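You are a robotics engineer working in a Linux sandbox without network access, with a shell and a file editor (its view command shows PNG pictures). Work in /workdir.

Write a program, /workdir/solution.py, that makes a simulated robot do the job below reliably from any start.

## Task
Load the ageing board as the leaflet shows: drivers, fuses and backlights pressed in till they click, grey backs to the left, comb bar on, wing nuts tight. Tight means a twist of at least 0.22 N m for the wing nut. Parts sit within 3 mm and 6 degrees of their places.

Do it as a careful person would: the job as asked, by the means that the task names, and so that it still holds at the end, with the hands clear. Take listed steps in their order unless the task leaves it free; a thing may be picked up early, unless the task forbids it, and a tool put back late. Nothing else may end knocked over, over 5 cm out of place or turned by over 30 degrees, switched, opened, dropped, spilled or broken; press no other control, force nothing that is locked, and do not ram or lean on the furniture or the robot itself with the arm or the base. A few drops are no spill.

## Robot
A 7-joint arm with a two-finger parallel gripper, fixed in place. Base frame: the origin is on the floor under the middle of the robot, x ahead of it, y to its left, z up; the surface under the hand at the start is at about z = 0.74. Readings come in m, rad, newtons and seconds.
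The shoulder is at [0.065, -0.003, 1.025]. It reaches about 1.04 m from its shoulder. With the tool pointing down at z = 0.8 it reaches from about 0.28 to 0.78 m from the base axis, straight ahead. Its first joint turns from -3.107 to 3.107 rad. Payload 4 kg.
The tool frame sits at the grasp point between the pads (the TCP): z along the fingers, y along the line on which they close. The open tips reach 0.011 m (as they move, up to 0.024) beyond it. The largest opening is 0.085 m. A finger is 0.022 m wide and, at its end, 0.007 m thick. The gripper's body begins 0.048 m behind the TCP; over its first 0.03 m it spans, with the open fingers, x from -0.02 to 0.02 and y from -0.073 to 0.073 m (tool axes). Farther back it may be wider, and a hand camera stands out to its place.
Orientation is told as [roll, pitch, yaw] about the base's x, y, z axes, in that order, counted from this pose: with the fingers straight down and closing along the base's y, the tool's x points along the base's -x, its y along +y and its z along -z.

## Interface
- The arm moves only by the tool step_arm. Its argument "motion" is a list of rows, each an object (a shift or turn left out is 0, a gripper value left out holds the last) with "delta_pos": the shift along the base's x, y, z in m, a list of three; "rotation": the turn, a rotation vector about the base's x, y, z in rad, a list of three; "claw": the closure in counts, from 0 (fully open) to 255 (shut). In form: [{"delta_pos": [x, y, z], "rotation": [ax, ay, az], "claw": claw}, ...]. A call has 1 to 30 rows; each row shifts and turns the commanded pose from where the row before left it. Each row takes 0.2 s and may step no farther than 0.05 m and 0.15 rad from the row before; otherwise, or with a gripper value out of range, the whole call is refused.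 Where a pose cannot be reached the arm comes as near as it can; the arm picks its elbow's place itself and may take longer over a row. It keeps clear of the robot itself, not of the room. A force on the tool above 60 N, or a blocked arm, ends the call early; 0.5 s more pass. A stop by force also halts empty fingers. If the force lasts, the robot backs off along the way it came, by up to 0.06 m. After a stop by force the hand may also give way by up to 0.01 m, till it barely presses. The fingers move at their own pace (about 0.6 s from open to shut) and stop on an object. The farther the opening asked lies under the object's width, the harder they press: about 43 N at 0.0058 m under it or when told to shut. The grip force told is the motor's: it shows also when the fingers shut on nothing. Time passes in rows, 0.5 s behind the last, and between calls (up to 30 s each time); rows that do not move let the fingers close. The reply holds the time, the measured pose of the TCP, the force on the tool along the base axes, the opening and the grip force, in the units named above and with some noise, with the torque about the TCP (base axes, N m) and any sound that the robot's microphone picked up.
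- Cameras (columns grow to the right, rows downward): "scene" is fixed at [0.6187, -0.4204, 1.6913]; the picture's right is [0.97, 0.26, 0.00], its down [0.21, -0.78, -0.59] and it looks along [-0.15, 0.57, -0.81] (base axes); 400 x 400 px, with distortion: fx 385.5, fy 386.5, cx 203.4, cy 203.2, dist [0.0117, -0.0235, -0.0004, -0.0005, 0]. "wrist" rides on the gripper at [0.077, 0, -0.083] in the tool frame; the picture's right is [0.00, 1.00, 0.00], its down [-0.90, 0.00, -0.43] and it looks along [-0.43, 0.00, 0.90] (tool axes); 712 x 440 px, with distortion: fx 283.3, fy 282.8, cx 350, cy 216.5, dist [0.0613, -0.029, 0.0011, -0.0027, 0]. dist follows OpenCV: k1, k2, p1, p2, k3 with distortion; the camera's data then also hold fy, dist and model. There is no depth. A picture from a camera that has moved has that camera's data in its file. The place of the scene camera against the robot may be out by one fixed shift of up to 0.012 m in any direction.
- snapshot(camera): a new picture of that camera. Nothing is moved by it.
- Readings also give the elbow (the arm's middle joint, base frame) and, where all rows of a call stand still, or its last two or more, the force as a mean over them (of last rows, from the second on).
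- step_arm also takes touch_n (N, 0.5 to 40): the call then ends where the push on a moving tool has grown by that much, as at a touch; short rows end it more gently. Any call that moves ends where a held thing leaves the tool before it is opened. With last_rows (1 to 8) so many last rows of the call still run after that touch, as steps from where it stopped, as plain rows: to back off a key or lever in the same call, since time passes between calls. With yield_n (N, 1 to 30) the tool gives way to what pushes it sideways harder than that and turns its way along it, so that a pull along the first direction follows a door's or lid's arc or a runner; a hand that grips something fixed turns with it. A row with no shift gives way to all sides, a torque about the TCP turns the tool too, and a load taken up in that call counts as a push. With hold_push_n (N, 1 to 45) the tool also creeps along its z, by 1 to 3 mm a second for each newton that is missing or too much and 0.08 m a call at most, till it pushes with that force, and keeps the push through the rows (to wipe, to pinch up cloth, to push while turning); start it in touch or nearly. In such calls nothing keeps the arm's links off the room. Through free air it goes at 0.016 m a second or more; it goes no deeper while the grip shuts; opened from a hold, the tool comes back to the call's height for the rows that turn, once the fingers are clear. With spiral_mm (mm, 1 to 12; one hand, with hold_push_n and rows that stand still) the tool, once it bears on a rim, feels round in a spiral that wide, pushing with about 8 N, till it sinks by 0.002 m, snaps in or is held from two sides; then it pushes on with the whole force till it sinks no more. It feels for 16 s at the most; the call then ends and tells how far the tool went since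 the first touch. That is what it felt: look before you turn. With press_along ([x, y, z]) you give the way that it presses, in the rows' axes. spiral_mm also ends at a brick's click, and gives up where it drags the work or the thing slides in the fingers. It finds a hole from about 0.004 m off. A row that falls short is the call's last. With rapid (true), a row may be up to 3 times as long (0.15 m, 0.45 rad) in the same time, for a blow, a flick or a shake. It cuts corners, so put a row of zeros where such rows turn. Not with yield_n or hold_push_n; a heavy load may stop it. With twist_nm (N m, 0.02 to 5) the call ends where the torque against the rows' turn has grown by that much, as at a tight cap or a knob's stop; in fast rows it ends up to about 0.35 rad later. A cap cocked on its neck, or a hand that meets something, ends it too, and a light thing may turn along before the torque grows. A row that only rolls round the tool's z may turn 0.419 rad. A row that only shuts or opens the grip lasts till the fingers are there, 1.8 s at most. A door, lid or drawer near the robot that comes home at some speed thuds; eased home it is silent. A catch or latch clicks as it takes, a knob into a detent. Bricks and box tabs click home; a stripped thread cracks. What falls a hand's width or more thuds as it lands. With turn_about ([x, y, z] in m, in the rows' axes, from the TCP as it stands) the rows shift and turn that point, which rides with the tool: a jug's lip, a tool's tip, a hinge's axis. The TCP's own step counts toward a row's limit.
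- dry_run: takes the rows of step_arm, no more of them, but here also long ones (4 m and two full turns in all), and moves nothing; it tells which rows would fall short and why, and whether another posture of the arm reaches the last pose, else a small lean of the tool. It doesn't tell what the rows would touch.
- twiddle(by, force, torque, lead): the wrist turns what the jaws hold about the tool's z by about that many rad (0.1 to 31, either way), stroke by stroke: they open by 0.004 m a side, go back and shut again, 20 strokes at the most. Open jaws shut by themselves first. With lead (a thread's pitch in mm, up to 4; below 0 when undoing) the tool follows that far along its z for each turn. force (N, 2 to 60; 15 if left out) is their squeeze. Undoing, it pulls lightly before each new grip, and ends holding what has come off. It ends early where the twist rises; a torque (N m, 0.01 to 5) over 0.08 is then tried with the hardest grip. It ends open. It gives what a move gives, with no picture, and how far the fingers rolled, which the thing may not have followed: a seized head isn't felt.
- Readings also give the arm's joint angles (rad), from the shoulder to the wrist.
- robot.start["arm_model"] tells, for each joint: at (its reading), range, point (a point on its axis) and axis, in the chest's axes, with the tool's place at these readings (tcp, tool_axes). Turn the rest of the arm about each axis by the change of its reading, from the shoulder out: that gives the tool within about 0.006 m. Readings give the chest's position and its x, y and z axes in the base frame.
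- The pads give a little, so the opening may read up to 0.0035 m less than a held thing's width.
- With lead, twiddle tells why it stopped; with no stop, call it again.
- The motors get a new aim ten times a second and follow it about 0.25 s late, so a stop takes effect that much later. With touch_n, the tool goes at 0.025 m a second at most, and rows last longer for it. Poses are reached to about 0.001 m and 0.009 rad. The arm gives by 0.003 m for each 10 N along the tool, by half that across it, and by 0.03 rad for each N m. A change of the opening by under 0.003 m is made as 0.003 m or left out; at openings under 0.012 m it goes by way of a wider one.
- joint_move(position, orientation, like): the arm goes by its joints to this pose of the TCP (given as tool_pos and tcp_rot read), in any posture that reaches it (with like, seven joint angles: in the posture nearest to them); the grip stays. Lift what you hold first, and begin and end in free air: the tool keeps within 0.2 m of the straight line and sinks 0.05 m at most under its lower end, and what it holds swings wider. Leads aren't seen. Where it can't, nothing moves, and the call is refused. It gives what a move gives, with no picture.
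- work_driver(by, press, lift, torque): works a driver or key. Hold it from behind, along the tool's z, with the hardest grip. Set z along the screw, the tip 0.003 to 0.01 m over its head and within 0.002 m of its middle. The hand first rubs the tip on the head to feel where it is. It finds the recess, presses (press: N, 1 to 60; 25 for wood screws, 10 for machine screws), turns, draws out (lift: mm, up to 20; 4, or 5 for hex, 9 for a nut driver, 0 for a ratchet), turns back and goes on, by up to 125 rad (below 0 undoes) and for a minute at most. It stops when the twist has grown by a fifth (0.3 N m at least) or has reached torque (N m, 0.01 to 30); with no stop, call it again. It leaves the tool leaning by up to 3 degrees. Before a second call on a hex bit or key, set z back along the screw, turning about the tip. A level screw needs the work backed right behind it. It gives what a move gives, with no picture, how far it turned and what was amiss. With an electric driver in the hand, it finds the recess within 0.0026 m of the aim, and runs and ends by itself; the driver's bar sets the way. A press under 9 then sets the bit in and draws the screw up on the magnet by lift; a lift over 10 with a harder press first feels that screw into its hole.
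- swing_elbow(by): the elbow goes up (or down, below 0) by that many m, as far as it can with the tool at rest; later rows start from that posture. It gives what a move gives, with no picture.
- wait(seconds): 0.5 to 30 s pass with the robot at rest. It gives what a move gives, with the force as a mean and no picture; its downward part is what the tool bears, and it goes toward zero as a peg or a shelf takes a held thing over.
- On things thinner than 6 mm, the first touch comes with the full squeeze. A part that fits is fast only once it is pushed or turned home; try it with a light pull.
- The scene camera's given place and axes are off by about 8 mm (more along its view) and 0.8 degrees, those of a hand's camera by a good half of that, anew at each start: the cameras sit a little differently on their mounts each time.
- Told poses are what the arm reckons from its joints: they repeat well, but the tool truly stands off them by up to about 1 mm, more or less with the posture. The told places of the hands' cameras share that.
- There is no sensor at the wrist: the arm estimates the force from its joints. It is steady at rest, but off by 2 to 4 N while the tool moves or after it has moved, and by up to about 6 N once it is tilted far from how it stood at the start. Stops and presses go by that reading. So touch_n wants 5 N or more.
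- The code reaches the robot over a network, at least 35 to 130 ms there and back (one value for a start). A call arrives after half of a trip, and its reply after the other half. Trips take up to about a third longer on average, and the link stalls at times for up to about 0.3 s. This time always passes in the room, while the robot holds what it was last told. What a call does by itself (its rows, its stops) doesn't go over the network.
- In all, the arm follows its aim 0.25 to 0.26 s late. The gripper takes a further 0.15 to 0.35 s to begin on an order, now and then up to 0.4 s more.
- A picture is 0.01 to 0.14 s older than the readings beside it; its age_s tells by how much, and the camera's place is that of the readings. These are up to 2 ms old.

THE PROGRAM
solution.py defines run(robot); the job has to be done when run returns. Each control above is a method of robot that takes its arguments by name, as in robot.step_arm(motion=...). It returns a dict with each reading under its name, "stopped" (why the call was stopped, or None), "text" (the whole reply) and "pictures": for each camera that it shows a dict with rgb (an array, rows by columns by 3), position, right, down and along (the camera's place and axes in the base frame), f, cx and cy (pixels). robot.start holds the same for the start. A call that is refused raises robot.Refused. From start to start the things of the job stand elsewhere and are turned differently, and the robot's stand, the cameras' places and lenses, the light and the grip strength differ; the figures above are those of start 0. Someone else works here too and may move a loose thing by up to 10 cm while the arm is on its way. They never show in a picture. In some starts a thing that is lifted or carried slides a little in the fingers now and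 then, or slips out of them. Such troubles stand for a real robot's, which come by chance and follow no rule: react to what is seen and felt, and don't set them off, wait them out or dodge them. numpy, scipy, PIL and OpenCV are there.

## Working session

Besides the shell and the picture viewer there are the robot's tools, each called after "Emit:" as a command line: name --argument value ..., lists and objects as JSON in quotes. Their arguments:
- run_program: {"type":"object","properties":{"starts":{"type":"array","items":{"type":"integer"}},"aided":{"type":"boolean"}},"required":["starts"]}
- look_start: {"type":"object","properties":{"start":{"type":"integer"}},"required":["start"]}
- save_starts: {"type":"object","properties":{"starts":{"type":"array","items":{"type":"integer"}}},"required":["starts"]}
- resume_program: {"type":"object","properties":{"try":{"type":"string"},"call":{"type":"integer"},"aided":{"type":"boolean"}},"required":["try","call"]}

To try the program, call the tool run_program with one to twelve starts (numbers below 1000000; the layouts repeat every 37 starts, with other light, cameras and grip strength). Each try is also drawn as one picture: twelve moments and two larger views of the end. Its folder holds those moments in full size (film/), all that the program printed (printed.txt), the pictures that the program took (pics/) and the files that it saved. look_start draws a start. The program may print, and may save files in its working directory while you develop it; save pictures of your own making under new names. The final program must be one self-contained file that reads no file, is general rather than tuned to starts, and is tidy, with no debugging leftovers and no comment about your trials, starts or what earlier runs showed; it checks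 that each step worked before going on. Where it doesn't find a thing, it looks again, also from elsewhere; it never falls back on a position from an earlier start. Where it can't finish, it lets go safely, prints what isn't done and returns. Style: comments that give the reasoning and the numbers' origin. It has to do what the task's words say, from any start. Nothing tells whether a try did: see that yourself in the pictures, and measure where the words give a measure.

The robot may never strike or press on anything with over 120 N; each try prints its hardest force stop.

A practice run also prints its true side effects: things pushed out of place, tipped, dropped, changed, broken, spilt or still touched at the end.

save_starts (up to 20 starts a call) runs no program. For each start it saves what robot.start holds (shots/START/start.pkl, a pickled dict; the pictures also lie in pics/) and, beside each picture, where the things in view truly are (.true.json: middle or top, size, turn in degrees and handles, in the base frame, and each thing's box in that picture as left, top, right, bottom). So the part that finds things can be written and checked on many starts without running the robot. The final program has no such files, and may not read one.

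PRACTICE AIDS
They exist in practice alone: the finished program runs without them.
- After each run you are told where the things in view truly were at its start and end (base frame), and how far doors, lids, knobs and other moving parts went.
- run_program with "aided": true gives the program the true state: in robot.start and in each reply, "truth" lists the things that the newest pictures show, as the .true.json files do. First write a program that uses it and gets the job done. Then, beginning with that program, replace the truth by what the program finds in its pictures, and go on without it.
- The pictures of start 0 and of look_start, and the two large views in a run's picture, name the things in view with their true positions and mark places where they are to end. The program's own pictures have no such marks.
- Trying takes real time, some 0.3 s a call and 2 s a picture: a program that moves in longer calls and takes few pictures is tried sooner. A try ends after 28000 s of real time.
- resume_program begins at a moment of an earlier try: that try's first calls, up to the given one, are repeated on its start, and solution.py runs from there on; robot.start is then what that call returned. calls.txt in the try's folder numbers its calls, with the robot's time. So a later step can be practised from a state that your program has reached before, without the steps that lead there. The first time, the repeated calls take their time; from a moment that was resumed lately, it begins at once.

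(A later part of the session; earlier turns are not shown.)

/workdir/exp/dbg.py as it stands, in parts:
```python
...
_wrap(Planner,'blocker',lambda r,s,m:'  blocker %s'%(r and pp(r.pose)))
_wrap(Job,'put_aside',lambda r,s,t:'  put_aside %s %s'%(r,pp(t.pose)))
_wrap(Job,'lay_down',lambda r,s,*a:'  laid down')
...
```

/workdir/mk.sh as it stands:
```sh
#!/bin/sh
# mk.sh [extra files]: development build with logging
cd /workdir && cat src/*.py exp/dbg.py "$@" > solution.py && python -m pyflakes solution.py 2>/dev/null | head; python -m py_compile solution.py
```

Emit:
run_program --starts '[27,64,71,72]'

```text
start 27: the program ran to its end; ended at 189 s after 86 calls; force stops 0; side effects: none; picture: runs/057_start27/film.png
truly, at the start (base frame, m): blue comb bar middle [0.428, 0.229, 0.747], turned -49.0 degrees; silver spacer tube middle [0.79, 0.203, 0.785], turned -45.0 degrees; silver spacer tube middle [0.846, 0.146, 0.785], turned -45.0 degrees; white plug-in backlight middle [0.317, 0.559, 0.786], turned -45.0 degrees; white plug-in backlight middle [0.326, 0.657, 0.786], turned -45.0 degrees; white plug-in backlight middle [0.312, 0.459, 0.786], turned -45.0 degrees; green plug-in backlight middle [0.22, 0.551, 0.786], turned -45.0 degrees; green plug-in backlight middle [0.418, 0.565, 0.786], turned -45.0 degrees; green plug-in backlight middle [0.271, 0.605, 0.786], turned -45.0 degrees; orange plug-in backlight middle [0.372, 0.611, 0.786], turned -45.0 degrees; orange plug-in backlight middle [0.365, 0.512, 0.786], turned -45.0 degrees; orange plug-in backlight middle [0.266, 0.505, 0.786], turned -45.0 degrees; green driver block middle [0.528, 0.236, 0.747], turned 159.0 degrees; orange driver block middle [0.575, 0.103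, 0.747], turned -99.0 degrees; white driver block middle [0.949, 0.212, 0.747], turned 65.0 degrees; purple fuse middle [0.703, 0.138, 0.757], turned -45.0 degrees
truly, at the end (base frame, m): blue comb bar middle [0.428, 0.229, 0.747], turned -49.0 degrees; silver spacer tube middle [0.79, 0.203, 0.785], turned -45.0 degrees; silver spacer tube middle [0.846, 0.146, 0.785], turned -45.0 degrees; white plug-in backlight middle [0.317, 0.559, 0.786], turned -45.0 degrees; white plug-in backlight middle [0.326, 0.657, 0.786], turned -45.0 degrees; white plug-in backlight middle [0.312, 0.459, 0.786], turned -45.0 degrees; green plug-in backlight middle [0.22, 0.551, 0.786], turned -45.0 degrees; green plug-in backlight middle [0.418, 0.565, 0.786], turned -45.0 degrees; green plug-in backlight middle [0.271, 0.605, 0.786], turned -45.0 degrees; orange plug-in backlight middle [0.372, 0.611, 0.786], turned -45.0 degrees; orange plug-in backlight middle [0.365, 0.512, 0.786], turned -45.0 degrees; orange plug-in backlight middle [0.266, 0.505, 0.786], turned -45.0 degrees; green driver block middle [0.528, 0.236, 0.747], turned 159.0 degrees; orange driver block middle [0.575, 0.103, 0.747], turned -99.0 degrees; white driver block middle [0.949, 0.212, 0.747], turned 65.0 degrees; purple fuse middle [0.703, 0.138, 0.757], turned -45.0 degrees
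Stopped: 'NoneType' object has no attribute 'pose'.
Not done: white driver, green driver, orange driver, fuse of the white zone, fuse of the green zone, fuse of the orange zone, white backlight 1, white backlight 2, white backlight 3, green backlight 1, green backlight 2, green backlight 3, orange backlight 1, orange backlight 2, orange backlight 3, left spacer tube, right spacer tube, comb bar, left wing nut, right wing nut

start 64: the program ran to its end; ended at 184 s after 86 calls; force stops 0; side effects: none; picture: runs/057_start64/film.png
truly, at the start (base frame, m): blue comb bar middle [0.428, 0.229, 0.747], turned -49.0 degrees; silver spacer tube middle [0.79, 0.203, 0.785], turned -45.0 degrees; silver spacer tube middle [0.846, 0.146, 0.785], turned -45.0 degrees; white plug-in backlight middle [0.317, 0.559, 0.786], turned -45.0 degrees; white plug-in backlight middle [0.326, 0.657, 0.786], turned -45.0 degrees; white plug-in backlight middle [0.312, 0.459, 0.786], turned -45.0 degrees; green plug-in backlight middle [0.22, 0.551, 0.786], turned -45.0 degrees; green plug-in backlight middle [0.418, 0.565, 0.786], turned -45.0 degrees; green plug-in backlight middle [0.271, 0.605, 0.786], turned -45.0 degrees; orange plug-in backlight middle [0.372, 0.611, 0.786], turned -45.0 degrees; orange plug-in backlight middle [0.365, 0.512, 0.786], turned -45.0 degrees; orange plug-in backlight middle [0.266, 0.505, 0.786], turned -45.0 degrees; green driver block middle [0.528, 0.236, 0.747], turned 159.0 degrees; orange driver block middle [0.575, 0.103, 0.747], turned -99.0 degrees; white driver block middle [0.949, 0.212, 0.747], turned 65.0 degrees; purple fuse middle [0.703, 0.138, 0.757], turned -45.0 degrees
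truly, at the end (base frame, m): blue comb bar middle [0.428, 0.229, 0.747], turned -49.0 degrees; silver spacer tube middle [0.79, 0.203, 0.785], turned -45.0 degrees; silver spacer tube middle [0.846, 0.146, 0.785], turned -45.0 degrees; white plug-in backlight middle [0.317, 0.559, 0.786], turned -45.0 degrees; white plug-in backlight middle [0.326, 0.657, 0.786], turned -45.0 degrees; white plug-in backlight middle [0.312, 0.459, 0.786], turned -45.0 degrees; green plug-in backlight middle [0.22, 0.551, 0.786], turned -45.0 degrees; green plug-in backlight middle [0.418, 0.565, 0.786], turned -45.0 degrees; green plug-in backlight middle [0.271, 0.605, 0.786], turned -45.0 degrees; orange plug-in backlight middle [0.372, 0.611, 0.786], turned -45.0 degrees; orange plug-in backlight middle [0.365, 0.512, 0.786], turned -45.0 degrees; orange plug-in backlight middle [0.266, 0.505, 0.786], turned -45.0 degrees; green driver block middle [0.528, 0.236, 0.747], turned 159.0 degrees; orange driver block middle [0.575, 0.103, 0.747], turned -99.0 degrees; white driver block middle [0.949, 0.212, 0.747], turned 65.0 degrees; purple fuse middle [0.703, 0.138, 0.757], turned -45.0 degrees
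Stopped: 'NoneType' object has no attribute 'pose'.
Not done: white driver, green driver, orange driver, fuse of the white zone, fuse of the green zone, fuse of the orange zone, white backlight 1, white backlight 2, white backlight 3, green backlight 1, green backlight 2, green backlight 3, orange backlight 1, orange backlight 2, orange backlight 3, left spacer tube, right spacer tube, comb bar, left wing nut, right wing nut

start 71: the program ran to its end; ended at 1212 s after 641 calls; force stops 0; side effects: none; picture: runs/057_start71/film.png
truly, at the start (base frame, m): blue comb bar middle [0.423, 0.185, 0.747], turned -40.0 degrees; silver spacer tube middle [0.825, 0.097, 0.785], turned -45.0 degrees; silver spacer tube middle [0.882, 0.04, 0.785], turned -45.0 degrees; white plug-in backlight middle [0.353, 0.453, 0.786], turned -45.0 degrees; white plug-in backlight middle [0.361, 0.551, 0.786], turned -45.0 degrees; white plug-in backlight middle [0.347, 0.353, 0.786], turned -45.0 degrees; green plug-in backlight middle [0.255, 0.445, 0.786], turned -45.0 degrees; green plug-in backlight middle [0.453, 0.459, 0.786], turned -45.0 degrees; green plug-in backlight middle [0.307, 0.499, 0.786], turned -45.0 degrees; orange plug-in backlight middle [0.407, 0.505, 0.786], turned -45.0 degrees; orange plug-in backlight middle [0.4, 0.406, 0.786], turned -45.0 degrees; orange plug-in backlight middle [0.301, 0.399, 0.786], turned -45.0 degrees; green driver block middle [0.692, 0.301, 0.747], turned -10.0 degrees; orange driver block middle [0.715, -0.127, 0.747], turned 158.0 degrees; white driver block middle [0.783, 0.199, 0.747], turned -14.0 degrees; purple fuse middle [0.739, 0.032, 0.757], turned -45.0 degrees
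truly, at the end (base frame, m): blue comb bar middle [0.607, 0.254, 0.851], turned -45.0 degrees; silver spacer tube middle [0.508, 0.352, 0.803], turned -15.0 degrees; silver spacer tube middle [0.706, 0.154, 0.803], turned -15.0 degrees; white plug-in backlight middle [0.551, 0.308, 0.806], turned -45.0 degrees; white plug-in backlight middle [0.57, 0.29, 0.806], turned -45.0 degrees; white plug-in backlight middle [0.533, 0.326, 0.806], turned -45.0 degrees; green plug-in backlight middle [0.606, 0.253, 0.806], turned -45.0 degrees; green plug-in backlight middle [0.588, 0.271, 0.806], turned -45.0 degrees; green plug-in backlight middle [0.625, 0.235, 0.806], turned -45.0 degrees; orange plug-in backlight middle [0.68, 0.18, 0.806], turned -45.0 degrees; orange plug-in backlight middle [0.644, 0.216, 0.807], turned -45.0 degrees; orange plug-in backlight middle [0.662, 0.198, 0.806], turned -45.0 degrees; green driver block middle [0.555, 0.226, 0.779], turned -45.0 degrees; orange driver block middle [0.61, 0.17, 0.779], turned -45.0 degrees; white driver block middle [0.5, 0.281, 0.779], turned 135.0 degrees; purple fuse middle [0.525, 0.255, 0.775], turned -45.0 degrees
Stopped: 'NoneType' object has no attribute 'pose'.
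Not done: left wing nut, right wing nut

start 72: the program ran to its end; ended at 1818 s after 924 calls; force stops 0; side effects: none; picture: runs/057_start72/film.png
truly, at the start (base frame, m): blue comb bar middle [0.258, 0.349, 0.747], turned 126.0 degrees; silver spacer tube middle [0.613, 0.309, 0.785], turned -45.0 degrees; silver spacer tube middle [0.67, 0.252, 0.785], turned -45.0 degrees; white plug-in backlight middle [0.141, 0.665, 0.786], turned -45.0 degrees; white plug-in backlight middle [0.149, 0.763, 0.786], turned -45.0 degrees; white plug-in backlight middle [0.135, 0.565, 0.786], turned -45.0 degrees; green plug-in backlight middle [0.043, 0.657, 0.786], turned -45.0 degrees; green plug-in backlight middle [0.241, 0.671, 0.786], turned -45.0 degrees; green plug-in backlight middle [0.095, 0.711, 0.786], turned -45.0 degrees; orange plug-in backlight middle [0.195, 0.717, 0.786], turned -45.0 degrees; orange plug-in backlight middle [0.188, 0.618, 0.786], turned -45.0 degrees; orange plug-in backlight middle [0.089, 0.611, 0.786], turned -45.0 degrees; green driver block middle [0.717, 0.378, 0.747], turned 3.0 degrees; orange driver block middle [0.375, 0.191, 0.747], turned -85.0 degrees; white driver block middle [0.6, 0.36, 0.751], turned 136.0 degrees; purple fuse middle [0.527, 0.244, 0.757], turned -45.0 degrees
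truly, at the end (base frame, m): blue comb bar middle [0.395, 0.465, 0.851], turned -45.0 degrees; silver spacer tube middle [0.494, 0.366, 0.803], turned -45.0 degrees; white plug-in backlight middle [0.357, 0.502, 0.806], turned -45.0 degrees; green plug-in backlight middle [0.394, 0.465, 0.806], turned -45.0 degrees; green plug-in backlight middle [0.376, 0.483, 0.806], turned -45.0 degrees; green plug-in backlight middle [0.413, 0.447, 0.806], turned -45.0 degrees; orange plug-in backlight middle [0.468, 0.391, 0.806], turned -45.0 degrees; orange plug-in backlight middle [0.431, 0.428, 0.806], turned -45.0 degrees; orange plug-in backlight middle [0.449, 0.41, 0.806], turned -45.0 degrees; green driver block middle [0.343, 0.438, 0.779], turned -45.0 degrees; orange driver block middle [0.398, 0.383, 0.779], turned -45.0 degrees; white driver block middle [0.288, 0.493, 0.779], turned -45.0 degrees; purple fuse middle [0.313, 0.468, 0.775], turned 135.0 degrees; purple fuse middle [0.368, 0.412, 0.775], turned 135.0 degrees; purple fuse middle [0.424, 0.357, 0.775], turned -45.0 degrees; wing nut middle [0.494, 0.366, 0.868], turned 118.0 degrees
The board is loaded.
```

```bash
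cd /workdir; grep -A14 CRASH runs/057_start27/log.txt | tail -3; tail -8 runs/057_start27/log.txt | head -4 | cut -c1-150; sed -i "s/%(r,pp(t.pose)))/%(r,t and pp(t.pose)))/" exp/dbg.py; ./mk.sh; python sm.py 057
```

```text
           ~^^^^^^^^
  File "solution.py", line 2428, in load
    if self.advance(part, slot, 0.5 * troubles, stir):
    _wrap(Job,'put_aside',lambda r,s,t:'  put_aside %s %s'%(r,pp(t.pose)))
                                                                 ^^^^^^
AttributeError: 'NoneType' object has no attribute 'pose'

## 057_start27 t 189 unwinds 0 forcestops 0 Traceback
  white driver #86: NOPLAN NOPLAN NOPLAN NOPLAN 
## 057_start64 t 184 unwinds 0 forcestops 0 Traceback
  white driver #86: NOPLAN NOPLAN NOPLAN NOPLAN 
## 057_start71 t 1212 unwinds 0 forcestops 0 Traceback
  left wing nut #641: NOPLAN 
## 057_start72 t 1818 unwinds 0 forcestops 0 
  fuse orange zone #287: (w5 d9.2 -5>-5H) slip#295 x0.87 (w5 d7.8 -15>-25H) 
  left spacer tube #514: (w18 d10.9 -0>-0H) slip#520 x0.79 (w18 d10.9 5>5H) 
  comb bar #562: (w24 d5.6 -5>-5H) slip#571 x0.90 (w14 d5.8 -5>-7s) slip#588 x0.89 (w14 d4.5 0>0s) slip#606 x0.85 (w14 d5.8 -5>-7s) x0.97 (w24 d7.0 0>0H) 
```

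Emit:
run_program --starts '[27,64]'

```text
start 27: the program ran to its end; ended at 2863 s after 1303 calls; force stops 0; side effects: ab nut0 on the floor; picture: runs/058_start27/film.png
truly, at the start (base frame, m): blue comb bar middle [0.428, 0.229, 0.747], turned -49.0 degrees; silver spacer tube middle [0.79, 0.203, 0.785], turned -45.0 degrees; silver spacer tube middle [0.846, 0.146, 0.785], turned -45.0 degrees; white plug-in backlight middle [0.317, 0.559, 0.786], turned -45.0 degrees; white plug-in backlight middle [0.326, 0.657, 0.786], turned -45.0 degrees; white plug-in backlight middle [0.312, 0.459, 0.786], turned -45.0 degrees; green plug-in backlight middle [0.22, 0.551, 0.786], turned -45.0 degrees; green plug-in backlight middle [0.418, 0.565, 0.786], turned -45.0 degrees; green plug-in backlight middle [0.271, 0.605, 0.786], turned -45.0 degrees; orange plug-in backlight middle [0.372, 0.611, 0.786], turned -45.0 degrees; orange plug-in backlight middle [0.365, 0.512, 0.786], turned -45.0 degrees; orange plug-in backlight middle [0.266, 0.505, 0.786], turned -45.0 degrees; green driver block middle [0.528, 0.236, 0.747], turned 159.0 degrees; orange driver block middle [0.575, 0.103, 0.747], turned -99.0 degrees; white driver block middle [0.949, 0.212, 0.747], turned 65.0 degrees; purple fuse middle [0.703, 0.138, 0.757], turned -45.0 degrees
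truly, at the end (base frame, m): blue comb bar middle [0.572, 0.359, 0.851], turned -45.0 degrees; silver spacer tube middle [0.473, 0.458, 0.803], turned -45.0 degrees; silver spacer tube middle [0.671, 0.26, 0.803], turned -52.0 degrees; white plug-in backlight middle [0.516, 0.414, 0.806], turned -45.0 degrees; white plug-in backlight middle [0.534, 0.396, 0.807], turned -45.0 degrees; white plug-in backlight middle [0.497, 0.432, 0.806], turned -45.0 degrees; green plug-in backlight middle [0.571, 0.359, 0.807], turned -45.0 degrees; green plug-in backlight middle [0.553, 0.377, 0.806], turned -45.0 degrees; green plug-in backlight middle [0.589, 0.34, 0.806], turned -45.0 degrees; orange plug-in backlight middle [0.645, 0.286, 0.806], turned -45.0 degrees; orange plug-in backlight middle [0.608, 0.322, 0.807], turned -45.0 degrees; orange plug-in backlight middle [0.626, 0.304, 0.806], turned -45.0 degrees; green driver block middle [0.52, 0.332, 0.779], turned 135.0 degrees; orange driver block middle [0.575, 0.276, 0.779], turned -45.0 degrees; white driver block middle [0.465, 0.387, 0.779], turned 135.0 degrees; purple fuse middle [0.49, 0.362, 0.775], turned 135.0 degrees
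Stopped: the left wing nut could not be fitted.
Not done: left wing nut

start 64: the program ran to its end; ended at 2611 s after 1172 calls; force stops 0; side effects: none; picture: runs/058_start64/film.png
truly, at the start (base frame, m): blue comb bar middle [0.428, 0.229, 0.747], turned -49.0 degrees; silver spacer tube middle [0.79, 0.203, 0.785], turned -45.0 degrees; silver spacer tube middle [0.846, 0.146, 0.785], turned -45.0 degrees; white plug-in backlight middle [0.317, 0.559, 0.786], turned -45.0 degrees; white plug-in backlight middle [0.326, 0.657, 0.786], turned -45.0 degrees; white plug-in backlight middle [0.312, 0.459, 0.786], turned -45.0 degrees; green plug-in backlight middle [0.22, 0.551, 0.786], turned -45.0 degrees; green plug-in backlight middle [0.418, 0.565, 0.786], turned -45.0 degrees; green plug-in backlight middle [0.271, 0.605, 0.786], turned -45.0 degrees; orange plug-in backlight middle [0.372, 0.611, 0.786], turned -45.0 degrees; orange plug-in backlight middle [0.365, 0.512, 0.786], turned -45.0 degrees; orange plug-in backlight middle [0.266, 0.505, 0.786], turned -45.0 degrees; green driver block middle [0.528, 0.236, 0.747], turned 159.0 degrees; orange driver block middle [0.575, 0.103, 0.747], turned -99.0 degrees; white driver block middle [0.949, 0.212, 0.747], turned 65.0 degrees; purple fuse middle [0.703, 0.138, 0.757], turned -45.0 degrees
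truly, at the end (base frame, m): blue comb bar middle [0.571, 0.36, 0.851], turned -45.0 degrees; silver spacer tube middle [0.472, 0.458, 0.803], turned -45.0 degrees; silver spacer tube middle [0.67, 0.261, 0.803], turned -144.0 degrees; white plug-in backlight middle [0.516, 0.414, 0.806], turned -45.0 degrees; white plug-in backlight middle [0.535, 0.396, 0.806], turned -45.0 degrees; white plug-in backlight middle [0.497, 0.432, 0.806], turned -45.0 degrees; green plug-in backlight middle [0.571, 0.359, 0.806], turned -45.0 degrees; green plug-in backlight middle [0.553, 0.377, 0.806], turned -45.0 degrees; green plug-in backlight middle [0.59, 0.341, 0.806], turned -45.0 degrees; orange plug-in backlight middle [0.645, 0.286, 0.806], turned -45.0 degrees; orange plug-in backlight middle [0.608, 0.322, 0.806], turned -45.0 degrees; orange plug-in backlight middle [0.627, 0.304, 0.806], turned -45.0 degrees; green driver block middle [0.52, 0.332, 0.779], turned -45.0 degrees; orange driver block middle [0.575, 0.276, 0.779], turned -45.0 degrees; white driver block middle [0.465, 0.387, 0.779], turned 135.0 degrees; purple fuse middle [0.49, 0.361, 0.775], turned 135.0 degrees
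The board is loaded.
```

```bash
cd /workdir; python sm.py 058; for s in 27 64; do sed -n '/== white driver/,/== green driver/p' runs/058_start$s/log.txt | grep -v '^    #' | grep -v 'board_near\|line_up\|  push \|plan NONE\|match\|examine' | cut -c1-150; done; sed -n '/== left wing/,/== right wing/p' runs/058_start27/log.txt | grep -v '^    #' | grep -v 'board_near\|line_up\|  push \|plan NONE\|match' | cut -c1-170 | head -40
```

```text
## 058_start27 t 2863 unwinds 0 forcestops 0 
  white driver #86: NOPLAN NOPLAN NOPLAN NOPLAN SHOVE x0.95 NOPLAN NOPLAN NOPLAN NOPLAN SHOVE x1.00 NOPLAN NOPLAN NOPLAN NOPLAN noshove SHOVE (w18 d10.7 30>30H) x0.76 NOPLAN NOPLAN ...(w14 d10.9 50>-40H)
  orange driver #293: (w22 d5.3 55>-35s) slip#305 x0.98 (w30 d3.5 55>-35s) x0.93 (w14 d11.0 -35>55H) 
  fuse green zone #390: (w5 d5.0 0>0H) slip#396 x0.87 (w5 d6.9 5r-10>5H) 
  right spacer tube #653: (w18 d10.9 0>0H) !there is no clear way for #660 x0.71 (w18 d10.9 5>5H) 
  left wing nut #735: (w38 d6.5 40>-35s) slip#746 x0.83 NOPLAN SHOVE x0.87 NOPLAN SHOVE x0.84 NOPLAN SHOVE x0.85 NOPLAN SHOVE x0.85 NOPLAN SHOVE x0.81 NOPLAN SHOVE x x ...FAILED
  left wing nut #1133: x x x x x x x x x x x x x x x x FAILED 
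## 058_start64 t 2611 unwinds 0 forcestops 0 
  white driver #86: NOPLAN NOPLAN NOPLAN NOPLAN SHOVE x0.98 NOPLAN NOPLAN NOPLAN NOPLAN SHOVE x0.99 NOPLAN NOPLAN NOPLAN NOPLAN SHOVE x0.97 NOPLAN NOPLAN NOPLAN NOPLAN ...(w14 d11.0 50>-40H)
  fuse white zone #492: (w5 d9.2 5>5H) slip#500 x0.80 (w19 d4.0 -5>-5s) x0.82 (w19 d3.1 50>-40s) (w5 d9.2 5>5H) 
  white card 1 #611: (w3 d10.9 0>-0H) slip#617 x0.93 (w3 d10.6 10r-5>9H) 
  white card 2 #646: (w3 d10.9 0>-0H) slip#652 x0.94 (w3 d10.9 0>-3H) 
  orange card 2 #791: (w3 d10.9 0>-0H) slip#797 x0.99 (w3 d10.1 5>5H) 
  right spacer tube #867: (w18 d10.7 15>15H) slip#874 x0.70 (w18 d10.9 15>15H) 
== white driver
  blocker None (6.8s)
  put_aside False None (0.0s)
  drag ('[934.  238.9 776.6] [ -79.8  -11.1 -133. ]', array([  5., -19.,   0.])) (11.4s)
  ENTER white driver [937.  216.  747.6] [-115.2    0.   -90. ] (0.0s)
  blocker None (7.4s)
  put_aside False None (0.0s)
  drag ('[960.8 192.7 778.8] [ -56.2  -31.7 -141.9]', array([-14.,  14.,   0.])) (8.3s)
  ENTER white driver [927.8 223.5 747.6] [-115.    0.  -90.] (0.0s)
  blocker None (6.2s)
  put_aside False None (0.0s)
  drag None (18.0s)
  drag ('[928.5 243.5 767.8] [ -11.2  -31.7 -141.9]', array([  -0., -120.,    0.])) (4.3s)
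  blocker [847.7 145.6 745.7] [-45.1   0.    0. ] (4.3s)
  plan spacer tube w=18/28 d=10.7 yaw 35 lean 30 roll 0 -> HOME yaw 37 lean 30 at [ 80. 640. 741.] tilt 0 (0.4s)
  refit #121 spacer tube share 0.78 moved [0.2 0.3 0. ] rot [-0. -0.  0.]  (0.0s)
  in_hand #129 foot d(tool)=[-0.2  0.6 -0.2] rot [ 0.2  0.4 -0. ] share 0.84/0.84  (0.0s)
  sink True d=[-0.5  0.3  0.4] (0.0s)
  ENTER white spacer tube [ 80.6 639.5 740.9] [35.4 -0.   0. ] (0.0s)
  put_aside True [ 80.6 639.5 740.9] [35.4 -0.   0. ] (6.8s)
  blocker None (9.8s)
  put_aside False None (0.0s)
  drag ('[928.5 243.5 767.8] [ -11.2  -31.7 -141.9]', array([  -0., -120.,    0.])) (4.1s)
  !! Mover.go: Trouble('there is no clear way for the hand')
  !! Job.shove: Trouble('there is no clear way for the hand')
PRINT At the white driver: there is no clear way for the hand.
  recovered likely [927.8 223.5 747.6] [-115.    0.  -90.] (0.0s)
  ENTER white driver [927.7 223.8 747.6] [-115.    0.  -90.] (0.0s)
  blocker None (9.6s)
  put_aside False None (0.0s)
  drag ('[959.6 231.1 771.4] [ 51.8 -45.9 164. ]', array([-28., -28.,   0.])) (3.8s)
  !! Mover.go: Trouble('there is no clear way for the hand')
  !! Job.shove: Trouble('there is no clear way for the hand')
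PRINT At the white driver: there is no clear way for the hand.
  recovered likely [927.7 223.8 747.6] [-115.    0.  -90.] (0.0s)
  ENTER white driver [927.4 223.8 747.6] [-115.1    0.   -90. ] (0.0s)
  blocker None (9.6s)
  put_aside False None (0.0s)
  drag ('[956.5 190.5 771. ] [ -38.9  -21.8 -136.1]', array([-35.,  20.,   0.])) (5.7s)
  ENTER white driver [905.  245.5 747.6] [-129.2    0.   -90. ] (0.0s)
  plan driver w=22/32 d=3.9 yaw 37 lean 55 roll 0 -> stage yaw -149 lean -35 at [634. 454. 756.] tilt 90 (14.6s)
  refit #172 driver share 1.00 moved [ 0.  -0.1  0.1] rot [ 0.  -0.   0.1]  (0.0s)
  in_hand #184 foot d(tool)=[-0.  -0.2  0. ] rot [ 0.1 -0.2 -0.1] share 0.93/0.93  (0.1s)
  sink True d=[ 0.2  0.3 -2.5] (0.0s)
  ENTER white driver [634.7 453.6 752.7] [-48.1 -90.   24.6] (0.0s)
  plan driver w=14/24 d=10.9 yaw -61 lean 50 roll -0 -> HOME yaw -83 lean -40 at [466. 387. 764.] tilt 0 (6.8s)
  refit #204 driver share 1.00 moved [-0.3 -0.3  0.1] rot [0. 0. 0.]  (0.0s)
  in_hand #214 foot d(tool)=[-0.1  0.3  0.1] rot [ 0.1 -0.4  0. ] share 0.98/0.98  (0.1s)
  seat white driver True d=[-0.7 -0.4 -0.5] (0.0s)
  refit #225 driver share 0.88 moved [-1.2 -0.2 -0. ] rot [ 0.   0.  -0.3]  (0.0s)
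  loaded (162.6s)
== green driver
== white driver
  blocker None (6.8s)
  put_aside False None (0.0s)
  drag ('[964.9 221.6 775.5] [ -79.8  -11.1 -133. ]', array([-19.,  -5.,   0.])) (5.3s)
  ENTER white driver [935.1 218.1 746.5] [-116.    0.  -90.] (0.0s)
  blocker None (9.5s)
  put_aside False None (0.0s)
  drag ('[946.6 189.3 777.8] [ -55.8  -40.1 -151. ]', array([-14.,  14.,   0.])) (11.1s)
  ENTER white driver [934.8 222.3 746.5] [-116.    0.  -90.] (0.0s)
  blocker None (9.9s)
  put_aside False None (0.0s)
  drag ('[931.3 243.  775.5] [ -79.8  -11.1 -133. ]', array([  5., -19.,   0.])) (8.5s)
  ENTER white driver [935.3 221.4 746.5] [-115.9   -0.   -90. ] (0.0s)
  blocker None (8.0s)
  put_aside False None (0.0s)
  drag ('[931.7 242.1 775.5] [ -79.8  -11.1 -133. ]', array([  5., -19.,   0.])) (16.3s)
  ENTER white driver [935.2 220.4 746.5] [64. -0. 90.] (0.0s)
  blocker None (10.4s)
  put_aside False None (0.0s)
  drag ('[964.4 222.9 775.5] [ -79.8  -11.1 -133. ]', array([-19.,  -5.,   0.])) (15.7s)
  ENTER white driver [934.1 219.6 746.5] [-116.    0.  -90.] (0.0s)
  blocker None (5.0s)
  put_aside False None (0.0s)
  drag ('[963.3 222.2 775.5] [ -79.8  -11.1 -133. ]', array([-19.,  -5.,   0.])) (10.2s)
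  ENTER white driver [933.  218.7 746.5] [64.1  0.  90. ] (0.0s)
  blocker None (6.7s)
  put_aside False None (0.0s)
  drag ('[929.4 239.4 775.5] [ -79.8  -11.1 -133. ]', array([  5., -19.,   0.])) (13.8s)
  ENTER white driver [933.  215.2 746.5] [64.6 -0.  90. ] (0.0s)
  blocker None (6.4s)
  put_aside False None (0.0s)
  drag ('[962.2 217.9 775.5] [ -79.8  -11.1 -133. ]', array([-19.,  -5.,   0.])) (11.2s)
  ENTER white driver [931.1 214.2 746.5] [-115.4   -0.   -90. ] (0.0s)
  blocker None (4.9s)
  put_aside False None (0.0s)
  drag None (11.0s)
  drag ('[948.  231.7 769.9] [ -38.9  -21.8 -136.1]', array([-35., -61.,   0.])) (3.9s)
  blocker [846.  146.3 744.4] [-45.   0.   0.] (3.9s)
  plan spacer tube w=18/28 d=10.7 yaw 35 lean 30 roll 0 -> HOME yaw -16 lean 30 at [180. 740. 740.] tilt 0 (0.4s)
  refit #223 spacer tube share 0.73 moved [0.2 0.3 0.1] rot [-0.  0. -0.]  (0.0s)
  in_hand #232 foot d(tool)=[-0.1 -0.4 -0.1] rot [-0.1 -0.1  0. ] share 0.98/0.98  (0.0s)
  sink True d=[ 0.1 -0.2  1.1] (0.0s)
  ENTER white spacer tube [180.2 738.6 739.8] [-30.   0.  -0.] (0.0s)
  put_aside True [180.2 738.6 739.8] [-30.   0.  -0.] (18.3s)
  blocker None (9.3s)
  put_aside False None (0.0s)
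  drag ('[948.  231.7 769.9] [ -38.9  -21.8 -136.1]', array([-35., -61.,   0.])) (4.0s)
  ENTER white driver [906.9 155.3 746.5] [-98.   0. -90.] (0.0s)
  plan driver w=24/34 d=8.4 yaw -17 lean 40 roll 0 -> stage yaw -30 lean 40 at [748. -71. 750.] tilt 90 (14.7s)
  refit #267 driver share 1.00 moved [-0.2 -0.2  0.3] rot [-0.  0.  0.]  (0.0s)
  in_hand #275 foot d(tool)=[ 0.  -0.4 -0.2] rot [-0.  -0.2 -0.1] share 1.00/1.00  (0.0s)
  sink True d=[ 0.8  0.1 -2.4] (0.0s)
  ENTER white driver [748.9 -71.7 746.5] [-126.   -0.  -90.] (0.0s)
  plan driver w=30/40 d=4.6 yaw 61 lean 50 roll -0 -> stage yaw -149 lean -40 at [766. -94. 755.] tilt 90 (10.8s)
  refit #291 driver share 0.88 moved [-0.5  0.2  0.2] rot [-0.   0.   0.1]  (0.0s)
  in_hand #302 foot d(tool)=[-0.   0.6  0.1] rot [-0.1 -0.3  0.1] share 1.00/1.00  (0.1s)
  sink True d=[-0.3 -0.6 -1.6] (0.0s)
  ENTER white driver [765.3 -94.7 751.6] [-149.4  -90.    84. ] (0.0s)
  plan driver w=14/24 d=11.0 yaw -60 lean 50 roll -0 -> HOME yaw -83 lean -40 at [464. 387. 763.] tilt 0 (5.9s)
  refit #316 driver share 1.00 moved [0.6 0.2 0.1] rot [0.  0.  0.1]  (0.0s)
  in_hand #326 foot d(tool)=[-0.1 -0.3  0. ] rot [-0.1 -0.4 -0. ] share 0.95/0.95  (0.1s)
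  seat white driver True d=[ 0.  -0.1  0.5] (0.0s)
  refit #334 driver share 0.78 moved [-0.8  0.4  0.3] rot [ 0.   0.1 -0.2]  (0.0s)
  loaded (289.4s)
== green driver
== left wing nut
  plan wing nut w=38/48 d=6.5 yaw 115 lean 40 roll 0 -> stage yaw -29 lean -35 at [543. 159. 746.] tilt 15 (7.0s)
  refit #740 wing nut share 0.92 moved [-0.4  0.1  0.1] rot [0.  0.  0.1]  (0.0s)
  !! Mover.go: Trouble('a move was stopped: stopped in row 11: the held thing left the tool; the commanded pose is now the measured one')
  !! Job.set_down: Trouble('a move was stopped: stopped in row 11: the held thing left the tool; the commanded pose is now the measured one')
PRINT At the left wing nut: a move was stopped: stopped in row 11: the held thing left the tool; the commanded pose is now the measured one.
  recovered likely [734.9 121.3 752.5] [-18.3   0.2  58.9] (0.0s)
  examine for white wing nut at [732. 113. 758.]
  ENTER white wing nut [739.  134.9 756.7] [ -6.3  -0.3 121.7] (0.0s)
  blocker None (0.0s)
  put_aside False None (0.0s)
  drag ('[722.1 154.1 769.5] [-60.   0. 180.]', array([ 10., -17.,   0.])) (2.3s)
  examine for white wing nut at [748. 109. 751.]
  ENTER white wing nut [743.6 125.1 757.2] [ -9.7   0.3 121.4] (0.0s)
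  blocker None (0.0s)
  put_aside False None (0.0s)
  drag ('[742.1 135.6 782.8] [-90.  12. 180.]', array([ -0., -22.,   0.])) (2.0s)
  examine for white wing nut at [742.  95. 752.]
  ENTER white wing nut [740.6 117.5 756.3] [ -5.9  -4.4 113.5] (0.0s)
  blocker None (0.0s)
  put_aside False None (0.0s)
  drag ('[710.5 125.3 781.1] [-30.   0. 180.]', array([14., -8.,  0.])) (1.8s)
  examine for white wing nut at [754. 100. 752.]
  ENTER white wing nut [742.7 121.1 752.8] [ -8.  -17.4  90.5] (0.0s)
  blocker None (0.0s)
  put_aside False None (0.0s)
  drag ('[767.4  99.  782.9] [-120.5   -6.  -169.6]', array([-29.,  17.,   0.])) (1.5s)
  examine for white wing nut at [712. 128. 753.]
  ENTER white wing nut [727.8 130.3 752.4] [-13.3 -17.6  89.1] (0.0s)
  blocker None (0.0s)
  put_aside False None (0.0s)
  drag ('[748.  139.4 782.4] [-60. -12. 180.]', array([-58., -34.,   0.])) (3.2s)
  examine for white wing nut at [667.  87. 753.]
  ENTER white wing nut [702.  112.9 752. ] [-165.9   17.2  -89.9] (0.0s)
  blocker None (0.0s)
  put_aside False None (0.0s)
  drag ('[734.4 111.1 780.3] [-75.   0. 180.]', array([-19.,  -5.,   0.])) (3.9s)
  examine for white wing nut at [685.  98. 752.]
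  examine for white wing nut at [629.  87. 748.]
  examine for white wing nut at [630.  23. 748.]
```

```bash
cd /workdir; cat sm.py; for r in 036 038 039 040 044 054 057 058; do python sm.py $r; done | awk '/^##/{r=$2} /wing nut/{print r $0}' | sed 's/_start/s/; s/ wing nut//; s/ x0\.[0-9]*//g' | cut -c1-220; cat exp/shv.py; cat runs/055_start25/printed.txt
```

```text
import sys,re,glob
# sm.py run...: one line for each slot that had a trouble
for pat in sys.argv[1:]:
  for d in sorted(glob.glob('/workdir/runs/%s*'%pat)):
    t=open(d+'/log.txt').read(); last=re.findall(r' t=(\d+)',t)
    print('##',d.split('/')[-1],'t',last[-1],'unwinds',t.count('UNWIND'),'forcestops',t.count('passed its limit'),'Traceback'*('Traceback' in t))
    for sec in t.split('\n== ')[1:]:
        L=sec.split('\n'); ev=[]; n=None; n0=None; best=None
        for l in L[1:]:
            m=re.match(r'    #(\d+)',l)
            if m: n=m[1]; n0=n0 or n; continue
            if l.startswith('  DROP'): ev.append('DROP'+l.split()[1][0])
            elif l.startswith('  !!'):
                x=re.sub(r".*Trouble\(.",'',l); x=re.sub(r'a move was stopped: (stopped in row \d+: )?|; the comm.*|.\)$','',x)
                x='slip' if 'left the tool' in x and 'harness' not in x else None if 'harness' in x else '!'+re.sub(r'the (\w+ )?(driver|fuse( of the \w+ zone)?|backlight( \d)?|wing nut|spacer tube|comb bar) ?','',x)[:26]
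                if x and (not ev or ev[-1].split('#')[0]!=x): ev.append(x+'#'+str(n))
            elif l.startswith('  drag'): ev.append('noshove' if 'None' in l else 'SHOVE')
            elif l.startswith('  topple'): ev.append('TOPPLE')
            elif l.startswith('  examine'): ev.append('x')
            elif l.startswith('  match'):
                m=re.search(r'score (\S+) \[(.*?)\] \[(.*?)\]',l); s=float(m[1])
                if s>0.3 and ev and (ev[-1]=='x' or ev[-1][0]=='x' and s>float(ev[-1][1:4])): ev[-1]='x%3.0f'%(s*100) if 0 else 'x%.2f'%s
            elif l.startswith('  plan'):
                m=re.search(r'w=(\d+)/\d+ d=(\S+) yaw \S+ lean (\S+) roll (\S+) -> (\w+) yaw \S+ lean (\S+)',l)
                ev.append('(w%s d%s %s%s>%s%s)'%(m[1],m[2],m[3],'' if abs(int(m[4]))<5 else 'r'+m[4],m[6],m[5][0]) if m else 'NOPLAN')
            elif l.startswith('  seat') and ' False ' in l: ev.append('miss')
            elif l.startswith('  push_home'): ev.append('push'+l.split()[1][0])
            elif l.startswith('FAILED'): ev.append('FAILED')
        if any(e[0] in '!mpFNsS' for e in ev) or sum(e[0]=='x' for e in ev)>1+sum(e[0]=='(' for e in ev):
            out=[]
            for e in ev:
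                if len(out)<22: out.append(e)
            print('  %s #%s:'%(L[0].replace('backlight','card').replace('of the ',''),n0),' '.join(out) ,'...'+ev[-1] if len(ev)>22 else '')
036s148  right #660: (w37 d3.0 -0>-0s) SHOVE (w38 d4.7 55>-39s) (w38 d10.7 -0>-0H) 
036s153  left #583: NOPLAN SHOVE (w37 d3.6 -0>-0s) (w37 d3.4 -5>58s) !is not in the fingers as i#623 (w38 d5.4 -10>-10s) (w38 d4.3 -40>54s) (w38 d10.7 0>-0H) 
036s153  right #780: (w38 d6.0 25>-37s) !is not where it was#784 (w38 d4.5 -40>54s) (w38 d3.6 -0>-0H) 
036s154  right #648: NOPLAN SHOVE (w38 d10.7 -0>0H) 
036s155  right #816: NOPLAN SHOVE (w37 d3.7 0>62s) slip#845 x x x x (w38 d10.7 0>-0H) 
036s157  left #565: (w38 d3.6 -10>52s) SHOVE (w37 d4.1 0>64s) !is not in the fingers as i#591 (w38 d4.6 10>10s) (w38 d4.4 -40>53s) (w38 d10.7 0>-0H) 
036s158  left #898: (w38 d1.8 10>-21s) SHOVE (w38 d3.5 -30>64s) (w38 d10.7 0>-0H) 
036s158  right #1039: (w38 d7.6 -15>47s) !is not where it was#1043 (w37 d3.5 -0>-0s) (w37 d4.0 -0>64s) (w38 d10.7 -0>-0H) 
038s164  right #782: (w38 d4.1 55>-22s) SHOVE NOPLAN SHOVE (w37 d3.8 -0>64s) (w38 d10.7 -0>-0H) 
038s166  right #777: (w38 d3.6 -10>52s) SHOVE (w37 d3.6 0>64s) (w38 d10.5 5>5s) (w38 d10.7 0>-0H) 
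038s168  left #803: (w38 d2.9 30>-32s) SHOVE (w37 d2.9 -0>-0s) SHOVE (w38 d3.6 -40>53s) (w38 d10.7 0>-0H) 
038s170  left #578: (w38 d2.0 -40>35s) SHOVE (w37 d2.6 0>0s) SHOVE (w38 d6.3 0>0s) (w38 d4.3 55>-39s) (w38 d10.7 -0>-0H) 
039s163  left #542: NOPLAN SHOVE NOPLAN SHOVE (w37 d1.8 50>-25s) SHOVE NOPLAN SHOVE (w37 d2.2 20>20s) (w37 d3.4 5>68s) (w38 d10.7 -0>-0H) 
039s163  right #770: (w38 d2.6 -20>42s) SHOVE (w37 d3.3 -0>-0s) (w37 d3.7 -0>-0s) (w37 d3.5 -0>-0s) (w37 d3.8 -0>-0s) (w37 d3.6 -0>-0s) (w37 d3.9 -0>-0s) (w37 d3.5 -0>-0s) (w37 d3.8 -0>-0s) (w37 d3.9 -0>-0s) (w37 d3.7 -0
039s163  right #1390: (w37 d3.6 -0>-0s) (w37 d3.9 -0>-0s) (w37 d3.9 0>0s) (w37 d3.8 -0>-0s) (w37 d3.8 -0>-0s) (w37 d3.8 -0>-0s) (w37 d3.7 -0>-0s) (w37 d3.4 0>0s) (w37 d3.8 -0>-0s) (w37 d3.7 -0>-0s) (w37 d4.0 -0>-0s) ...F
039s185  left #595: (w37 d2.0 20>20s) SHOVE (w37 d3.1 0>63s) (w38 d10.7 -0>-0H) 
039s190  left #557: NOPLAN SHOVE (w37 d3.5 0>64s) (w38 d10.7 0>-0H) 
039s191  right #646: NOPLAN SHOVE (w38 d10.7 0>-0H) 
039s192  left #669: NOPLAN SHOVE (w37 d3.2 -30>31s) !is not in the fingers as i#689 (w37 d3.5 -5>58s) !is not in the fingers as i#705 (w38 d6.4 -5>-4s) (w38 d4.1 65>-41s) (w38 d10.7 -0>-0H) 
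039s192  right #871: (w38 d5.9 20>-42s) !is not where it was#875 (w37 d3.4 -0>-0s) !is not in the fingers as i#893 (w37 d4.2 -0>-0s) (w37 d3.6 -10>65s) !is not in the fingers as i#929 (w38 d4.0 -30>63s) (w38 d10.7 -0>-0H
039s193  left #561: NOPLAN SHOVE (w37 d3.0 0>0s) SHOVE x (w37 d3.4 -0>-0s) NOPLAN SHOVE NOPLAN SHOVE (w38 d6.3 0>-0s) (w38 d3.8 -40>53s) (w38 d10.7 0>-0H) 
039s193  right #790: NOPLAN SHOVE (w38 d4.5 -40>54s) (w38 d9.5 10>10s) !is not where it was#834 (w38 d10.7 -0>-0H) 
039s194  right #696: (w38 d3.6 -10>52s) SHOVE (w37 d3.9 0>63s) (w38 d10.7 -0>0H) 
039s195  left #675: (w38 d1.8 10>-21s) SHOVE (w37 d3.7 -5>59s) !is not in the fingers as i#694 (w38 d10.7 0>-0H) 
039s195  right #804: (w38 d2.3 5>-26s) SHOVE NOPLAN SHOVE (w38 d6.4 5>6s) (w38 d4.5 55>-38s) (w38 d10.7 -0>-0H) 
040s163  left #542: NOPLAN SHOVE (w37 d2.2 40>-35s) SHOVE (w37 d2.2 50>-26s) SHOVE (w36 d3.2 0>0s) !is not where it was#592 (w37 d3.2 0>64s) (w38 d10.7 -0>-0H) 
040s163  right #725: (w38 d2.6 -20>42s) SHOVE x (w37 d2.4 -15>-15s) SHOVE NOPLAN SHOVE (w38 d5.0 -0>-0H) 
040s200  left #755: NOPLAN SHOVE NOPLAN SHOVE NOPLAN SHOVE NOPLAN SHOVE NOPLAN SHOVE (w37 d1.9 40>-36s) !something keeps the finger#841 (w37 d1.7 30>-33s) !something keeps the finger#857 (w37 d2.0 30>-33s) ...FAILED
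040s200  right #988: (w38 d2.6 -20>42s) SHOVE NOPLAN SHOVE (w37 d3.4 -0>63s) !is not in the fingers as i#1033 NOPLAN SHOVE (w37 d4.1 0>63s) (w38 d6.4 -0>-0s) (w38 d4.4 55>-38s) (w38 d10.7 -0>-0H) 
040s200  left #1227: (w37 d2.2 30>-32s) !something keeps the finger#1242 (w37 d2.0 30>-33s) !something keeps the finger#1258 (w37 d1.7 30>-33s) !something keeps the finger#1274 (w37 d1.9 30>-33s) !something keeps the fin
040s203  left #621: (w38 d6.1 35>-27s) slip#632 (w38 d6.2 -0>-0s) (w38 d4.1 -40>53s) (w38 d10.7 -0>-0H) 
040s203  right #795: (w38 d3.6 -10>52s) SHOVE (w37 d3.5 0>64s) (w38 d10.7 -0>-0H) 
040s205  left #621: (w38 d2.0 30>-32s) SHOVE x x NOPLAN SHOVE (w37 d3.0 0>0s) SHOVE (w38 d5.5 -5>-5s) !is not in the fingers as i#699 (w38 d3.4 -30>63s) (w38 d10.7 0>0H) 
044s200  left #610: NOPLAN SHOVE NOPLAN SHOVE (w37 d2.5 5>67s) SHOVE (w37 d2.1 10>10s) (w37 d3.5 -5>58s) slip#682 (w38 d6.3 -5>-5s) (w38 d3.9 60>-33s) (w38 d9.1 0>-0H) 
044s200  right #837: (w38 d3.8 -5>57s) SHOVE (w37 d3.6 -0>1s) (w37 d3.5 0>64s) slip#889 NOPLAN SHOVE (w38 d4.7 20>20s) (w38 d4.1 -40>54s) (w38 d10.7 -0>-0H) 
044s207  right #1294: (w38 d2.4 5>66s) SHOVE (w38 d6.7 -0>-1s) (w38 d4.3 -40>53s) (w38 d10.7 -0>-0H) 
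044s226  left #567: (w38 d7.2 20>-42s) (w38 d10.7 0>-0H) !is not where it was#592 (w38 d10.7 -0>-0H) 
044s227  left #558: NOPLAN SHOVE (w37 d2.5 -30>-28s) SHOVE (w37 d3.3 -5>58s) !is not in the fingers as i#588 (w38 d3.7 -35>58s) !is not in the fingers as i#612 (w38 d5.7 -5>-5s) (w38 d4.3 -40>53s) (w38 d9.1 -0>-0H) 
044s244  right #743: (w38 d2.0 -40>22s) SHOVE (w38 d6.2 -0>-1s) (w38 d4.4 55>-38s) (w38 d10.7 -0>-0H) 
054s222  left #621: (w37 d2.2 20>20s) SHOVE (w37 d3.4 -0>63s) !is not in the fingers as i#654 (w38 d5.0 -5>-4s) (w38 d4.4 55>-38s) (w38 d10.7 0>-0H) 
054s223  left #569: (w38 d5.4 -30>32s) (w38 d10.7 0>-0H) slip#601 (w16 d6.8 15>15s) (w38 d4.1 -40>19s) (w38 d4.5 -40>53s) (w38 d10.7 0>-0H) 
054s228  right #754: NOPLAN SHOVE x x (w38 d2.0 -25r6>56s) SHOVE (w37 d3.2 -5>-6s) slip#813 NOPLAN SHOVE (w37 d3.5 0>63s) !is not in the fingers as i#852 (w38 d10.7 -0>0H) 
054s229  left #840: NOPLAN SHOVE (w37 d2.9 0>0s) SHOVE (w37 d3.3 -0>62s) (w38 d10.7 -0>-0H) 
054s231  left #602: (w38 d3.6 -10>52s) SHOVE (w37 d3.8 -0>62s) !is not in the fingers as i#630 (w38 d4.7 -15>-15s) (w38 d10.7 -0>-0H) 
054s232  left #811: (w38 d1.8 10>-21s) SHOVE x x NOPLAN SHOVE (w37 d3.8 -0>-0s) (w37 d3.9 -0>62s) (w38 d10.7 -0>-0H) 
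054s235  right #728: (w38 d3.6 10>-21s) SHOVE (w37 d3.5 -0>64s) !is not in the fingers as i#758 (w38 d10.7 0>-0H) 
054s237  left #664: (w38 d3.6 -10>52s) SHOVE (w37 d4.2 -10>51s) slip#685 (w38 d3.8 -30>63s) (w38 d10.7 0>-0H) 
054s237  right #852: NOPLAN SHOVE (w37 d1.6 50>-25s) SHOVE NOPLAN SHOVE NOPLAN SHOVE (w38 d4.2 -0>-1s) (w38 d4.4 55>-39s) (w38 d10.7 0>-0H) 
057s71  left #641: NOPLAN 
058s27  left #735: (w38 d6.5 40>-35s) slip#746 NOPLAN SHOVE NOPLAN SHOVE NOPLAN SHOVE NOPLAN SHOVE NOPLAN SHOVE NOPLAN SHOVE x x ...FAILED
058s27  left #1133: x x x x x x x x x x x x x x x x FAILED 
# outcome of each shove: asked length, moved length
import re,sys,glob,numpy as np
for f in sorted(sum((glob.glob('/workdir/runs/%03d_*/log.txt'%int(a)) for a in sys.argv[1:]),[])):
    last=None; d=None; out=[]; stop=''
    for l in open(f):
        if l.startswith('== '): slot=l[3:].strip()
        if l.startswith('  plan NONE'): last=np.array(re.findall(r'\[(.*?)\]',l)[0].split(),float)
        if l.startswith('  drag ('): d=np.array(re.search(r'array\(\[(.*?)\]',l)[1].split(','),float); stop=''
        if "{'touch_n': 15}" in l and "'touch'" in l: stop='!'
        if l.startswith('  ENTER'):
            p=np.array(re.findall(r'\[(.*?)\]',l)[0].split(),float)
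            if d is not None: out.append('%s %.0f>%s%s'%(slot.split()[-1] if 'back' not in slot else 'card',np.linalg.norm(d),'%.0f'%np.linalg.norm(p-last) if last is not None else '?',stop)); d=None
            last=p
        if l.startswith('== '): last=None
    if out: print(f.split('/')[-2],', '.join(out))
At the orange driver: a move was stopped: stopped in row 9: the held thing left the tool; the commanded pose is now the measured one.
At the green backlight 3: a move was stopped: stopped in row 4: the held thing left the tool; the commanded pose is now the measured one.
At the left wing nut: the wing nut is not in the fingers as it should be.
At the left wing nut: the wing nut is not in the fingers as it should be.
At the right wing nut: a move was stopped: stopped in row 6: the held thing left the tool; the commanded pose is now the measured one.
At the right wing nut: the wing nut is not in the fingers as it should be.
At the right wing nut: the wing nut is not in the fingers as it should be.
At the right wing nut: the wing nut is not in the fingers as it should be.
At the right wing nut: a move was stopped: stopped in row 4: the held thing left the tool; the commanded pose is now the measured one.
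At the right wing nut: the wing nut is not in the fingers as it should be.
The board is loaded.
```

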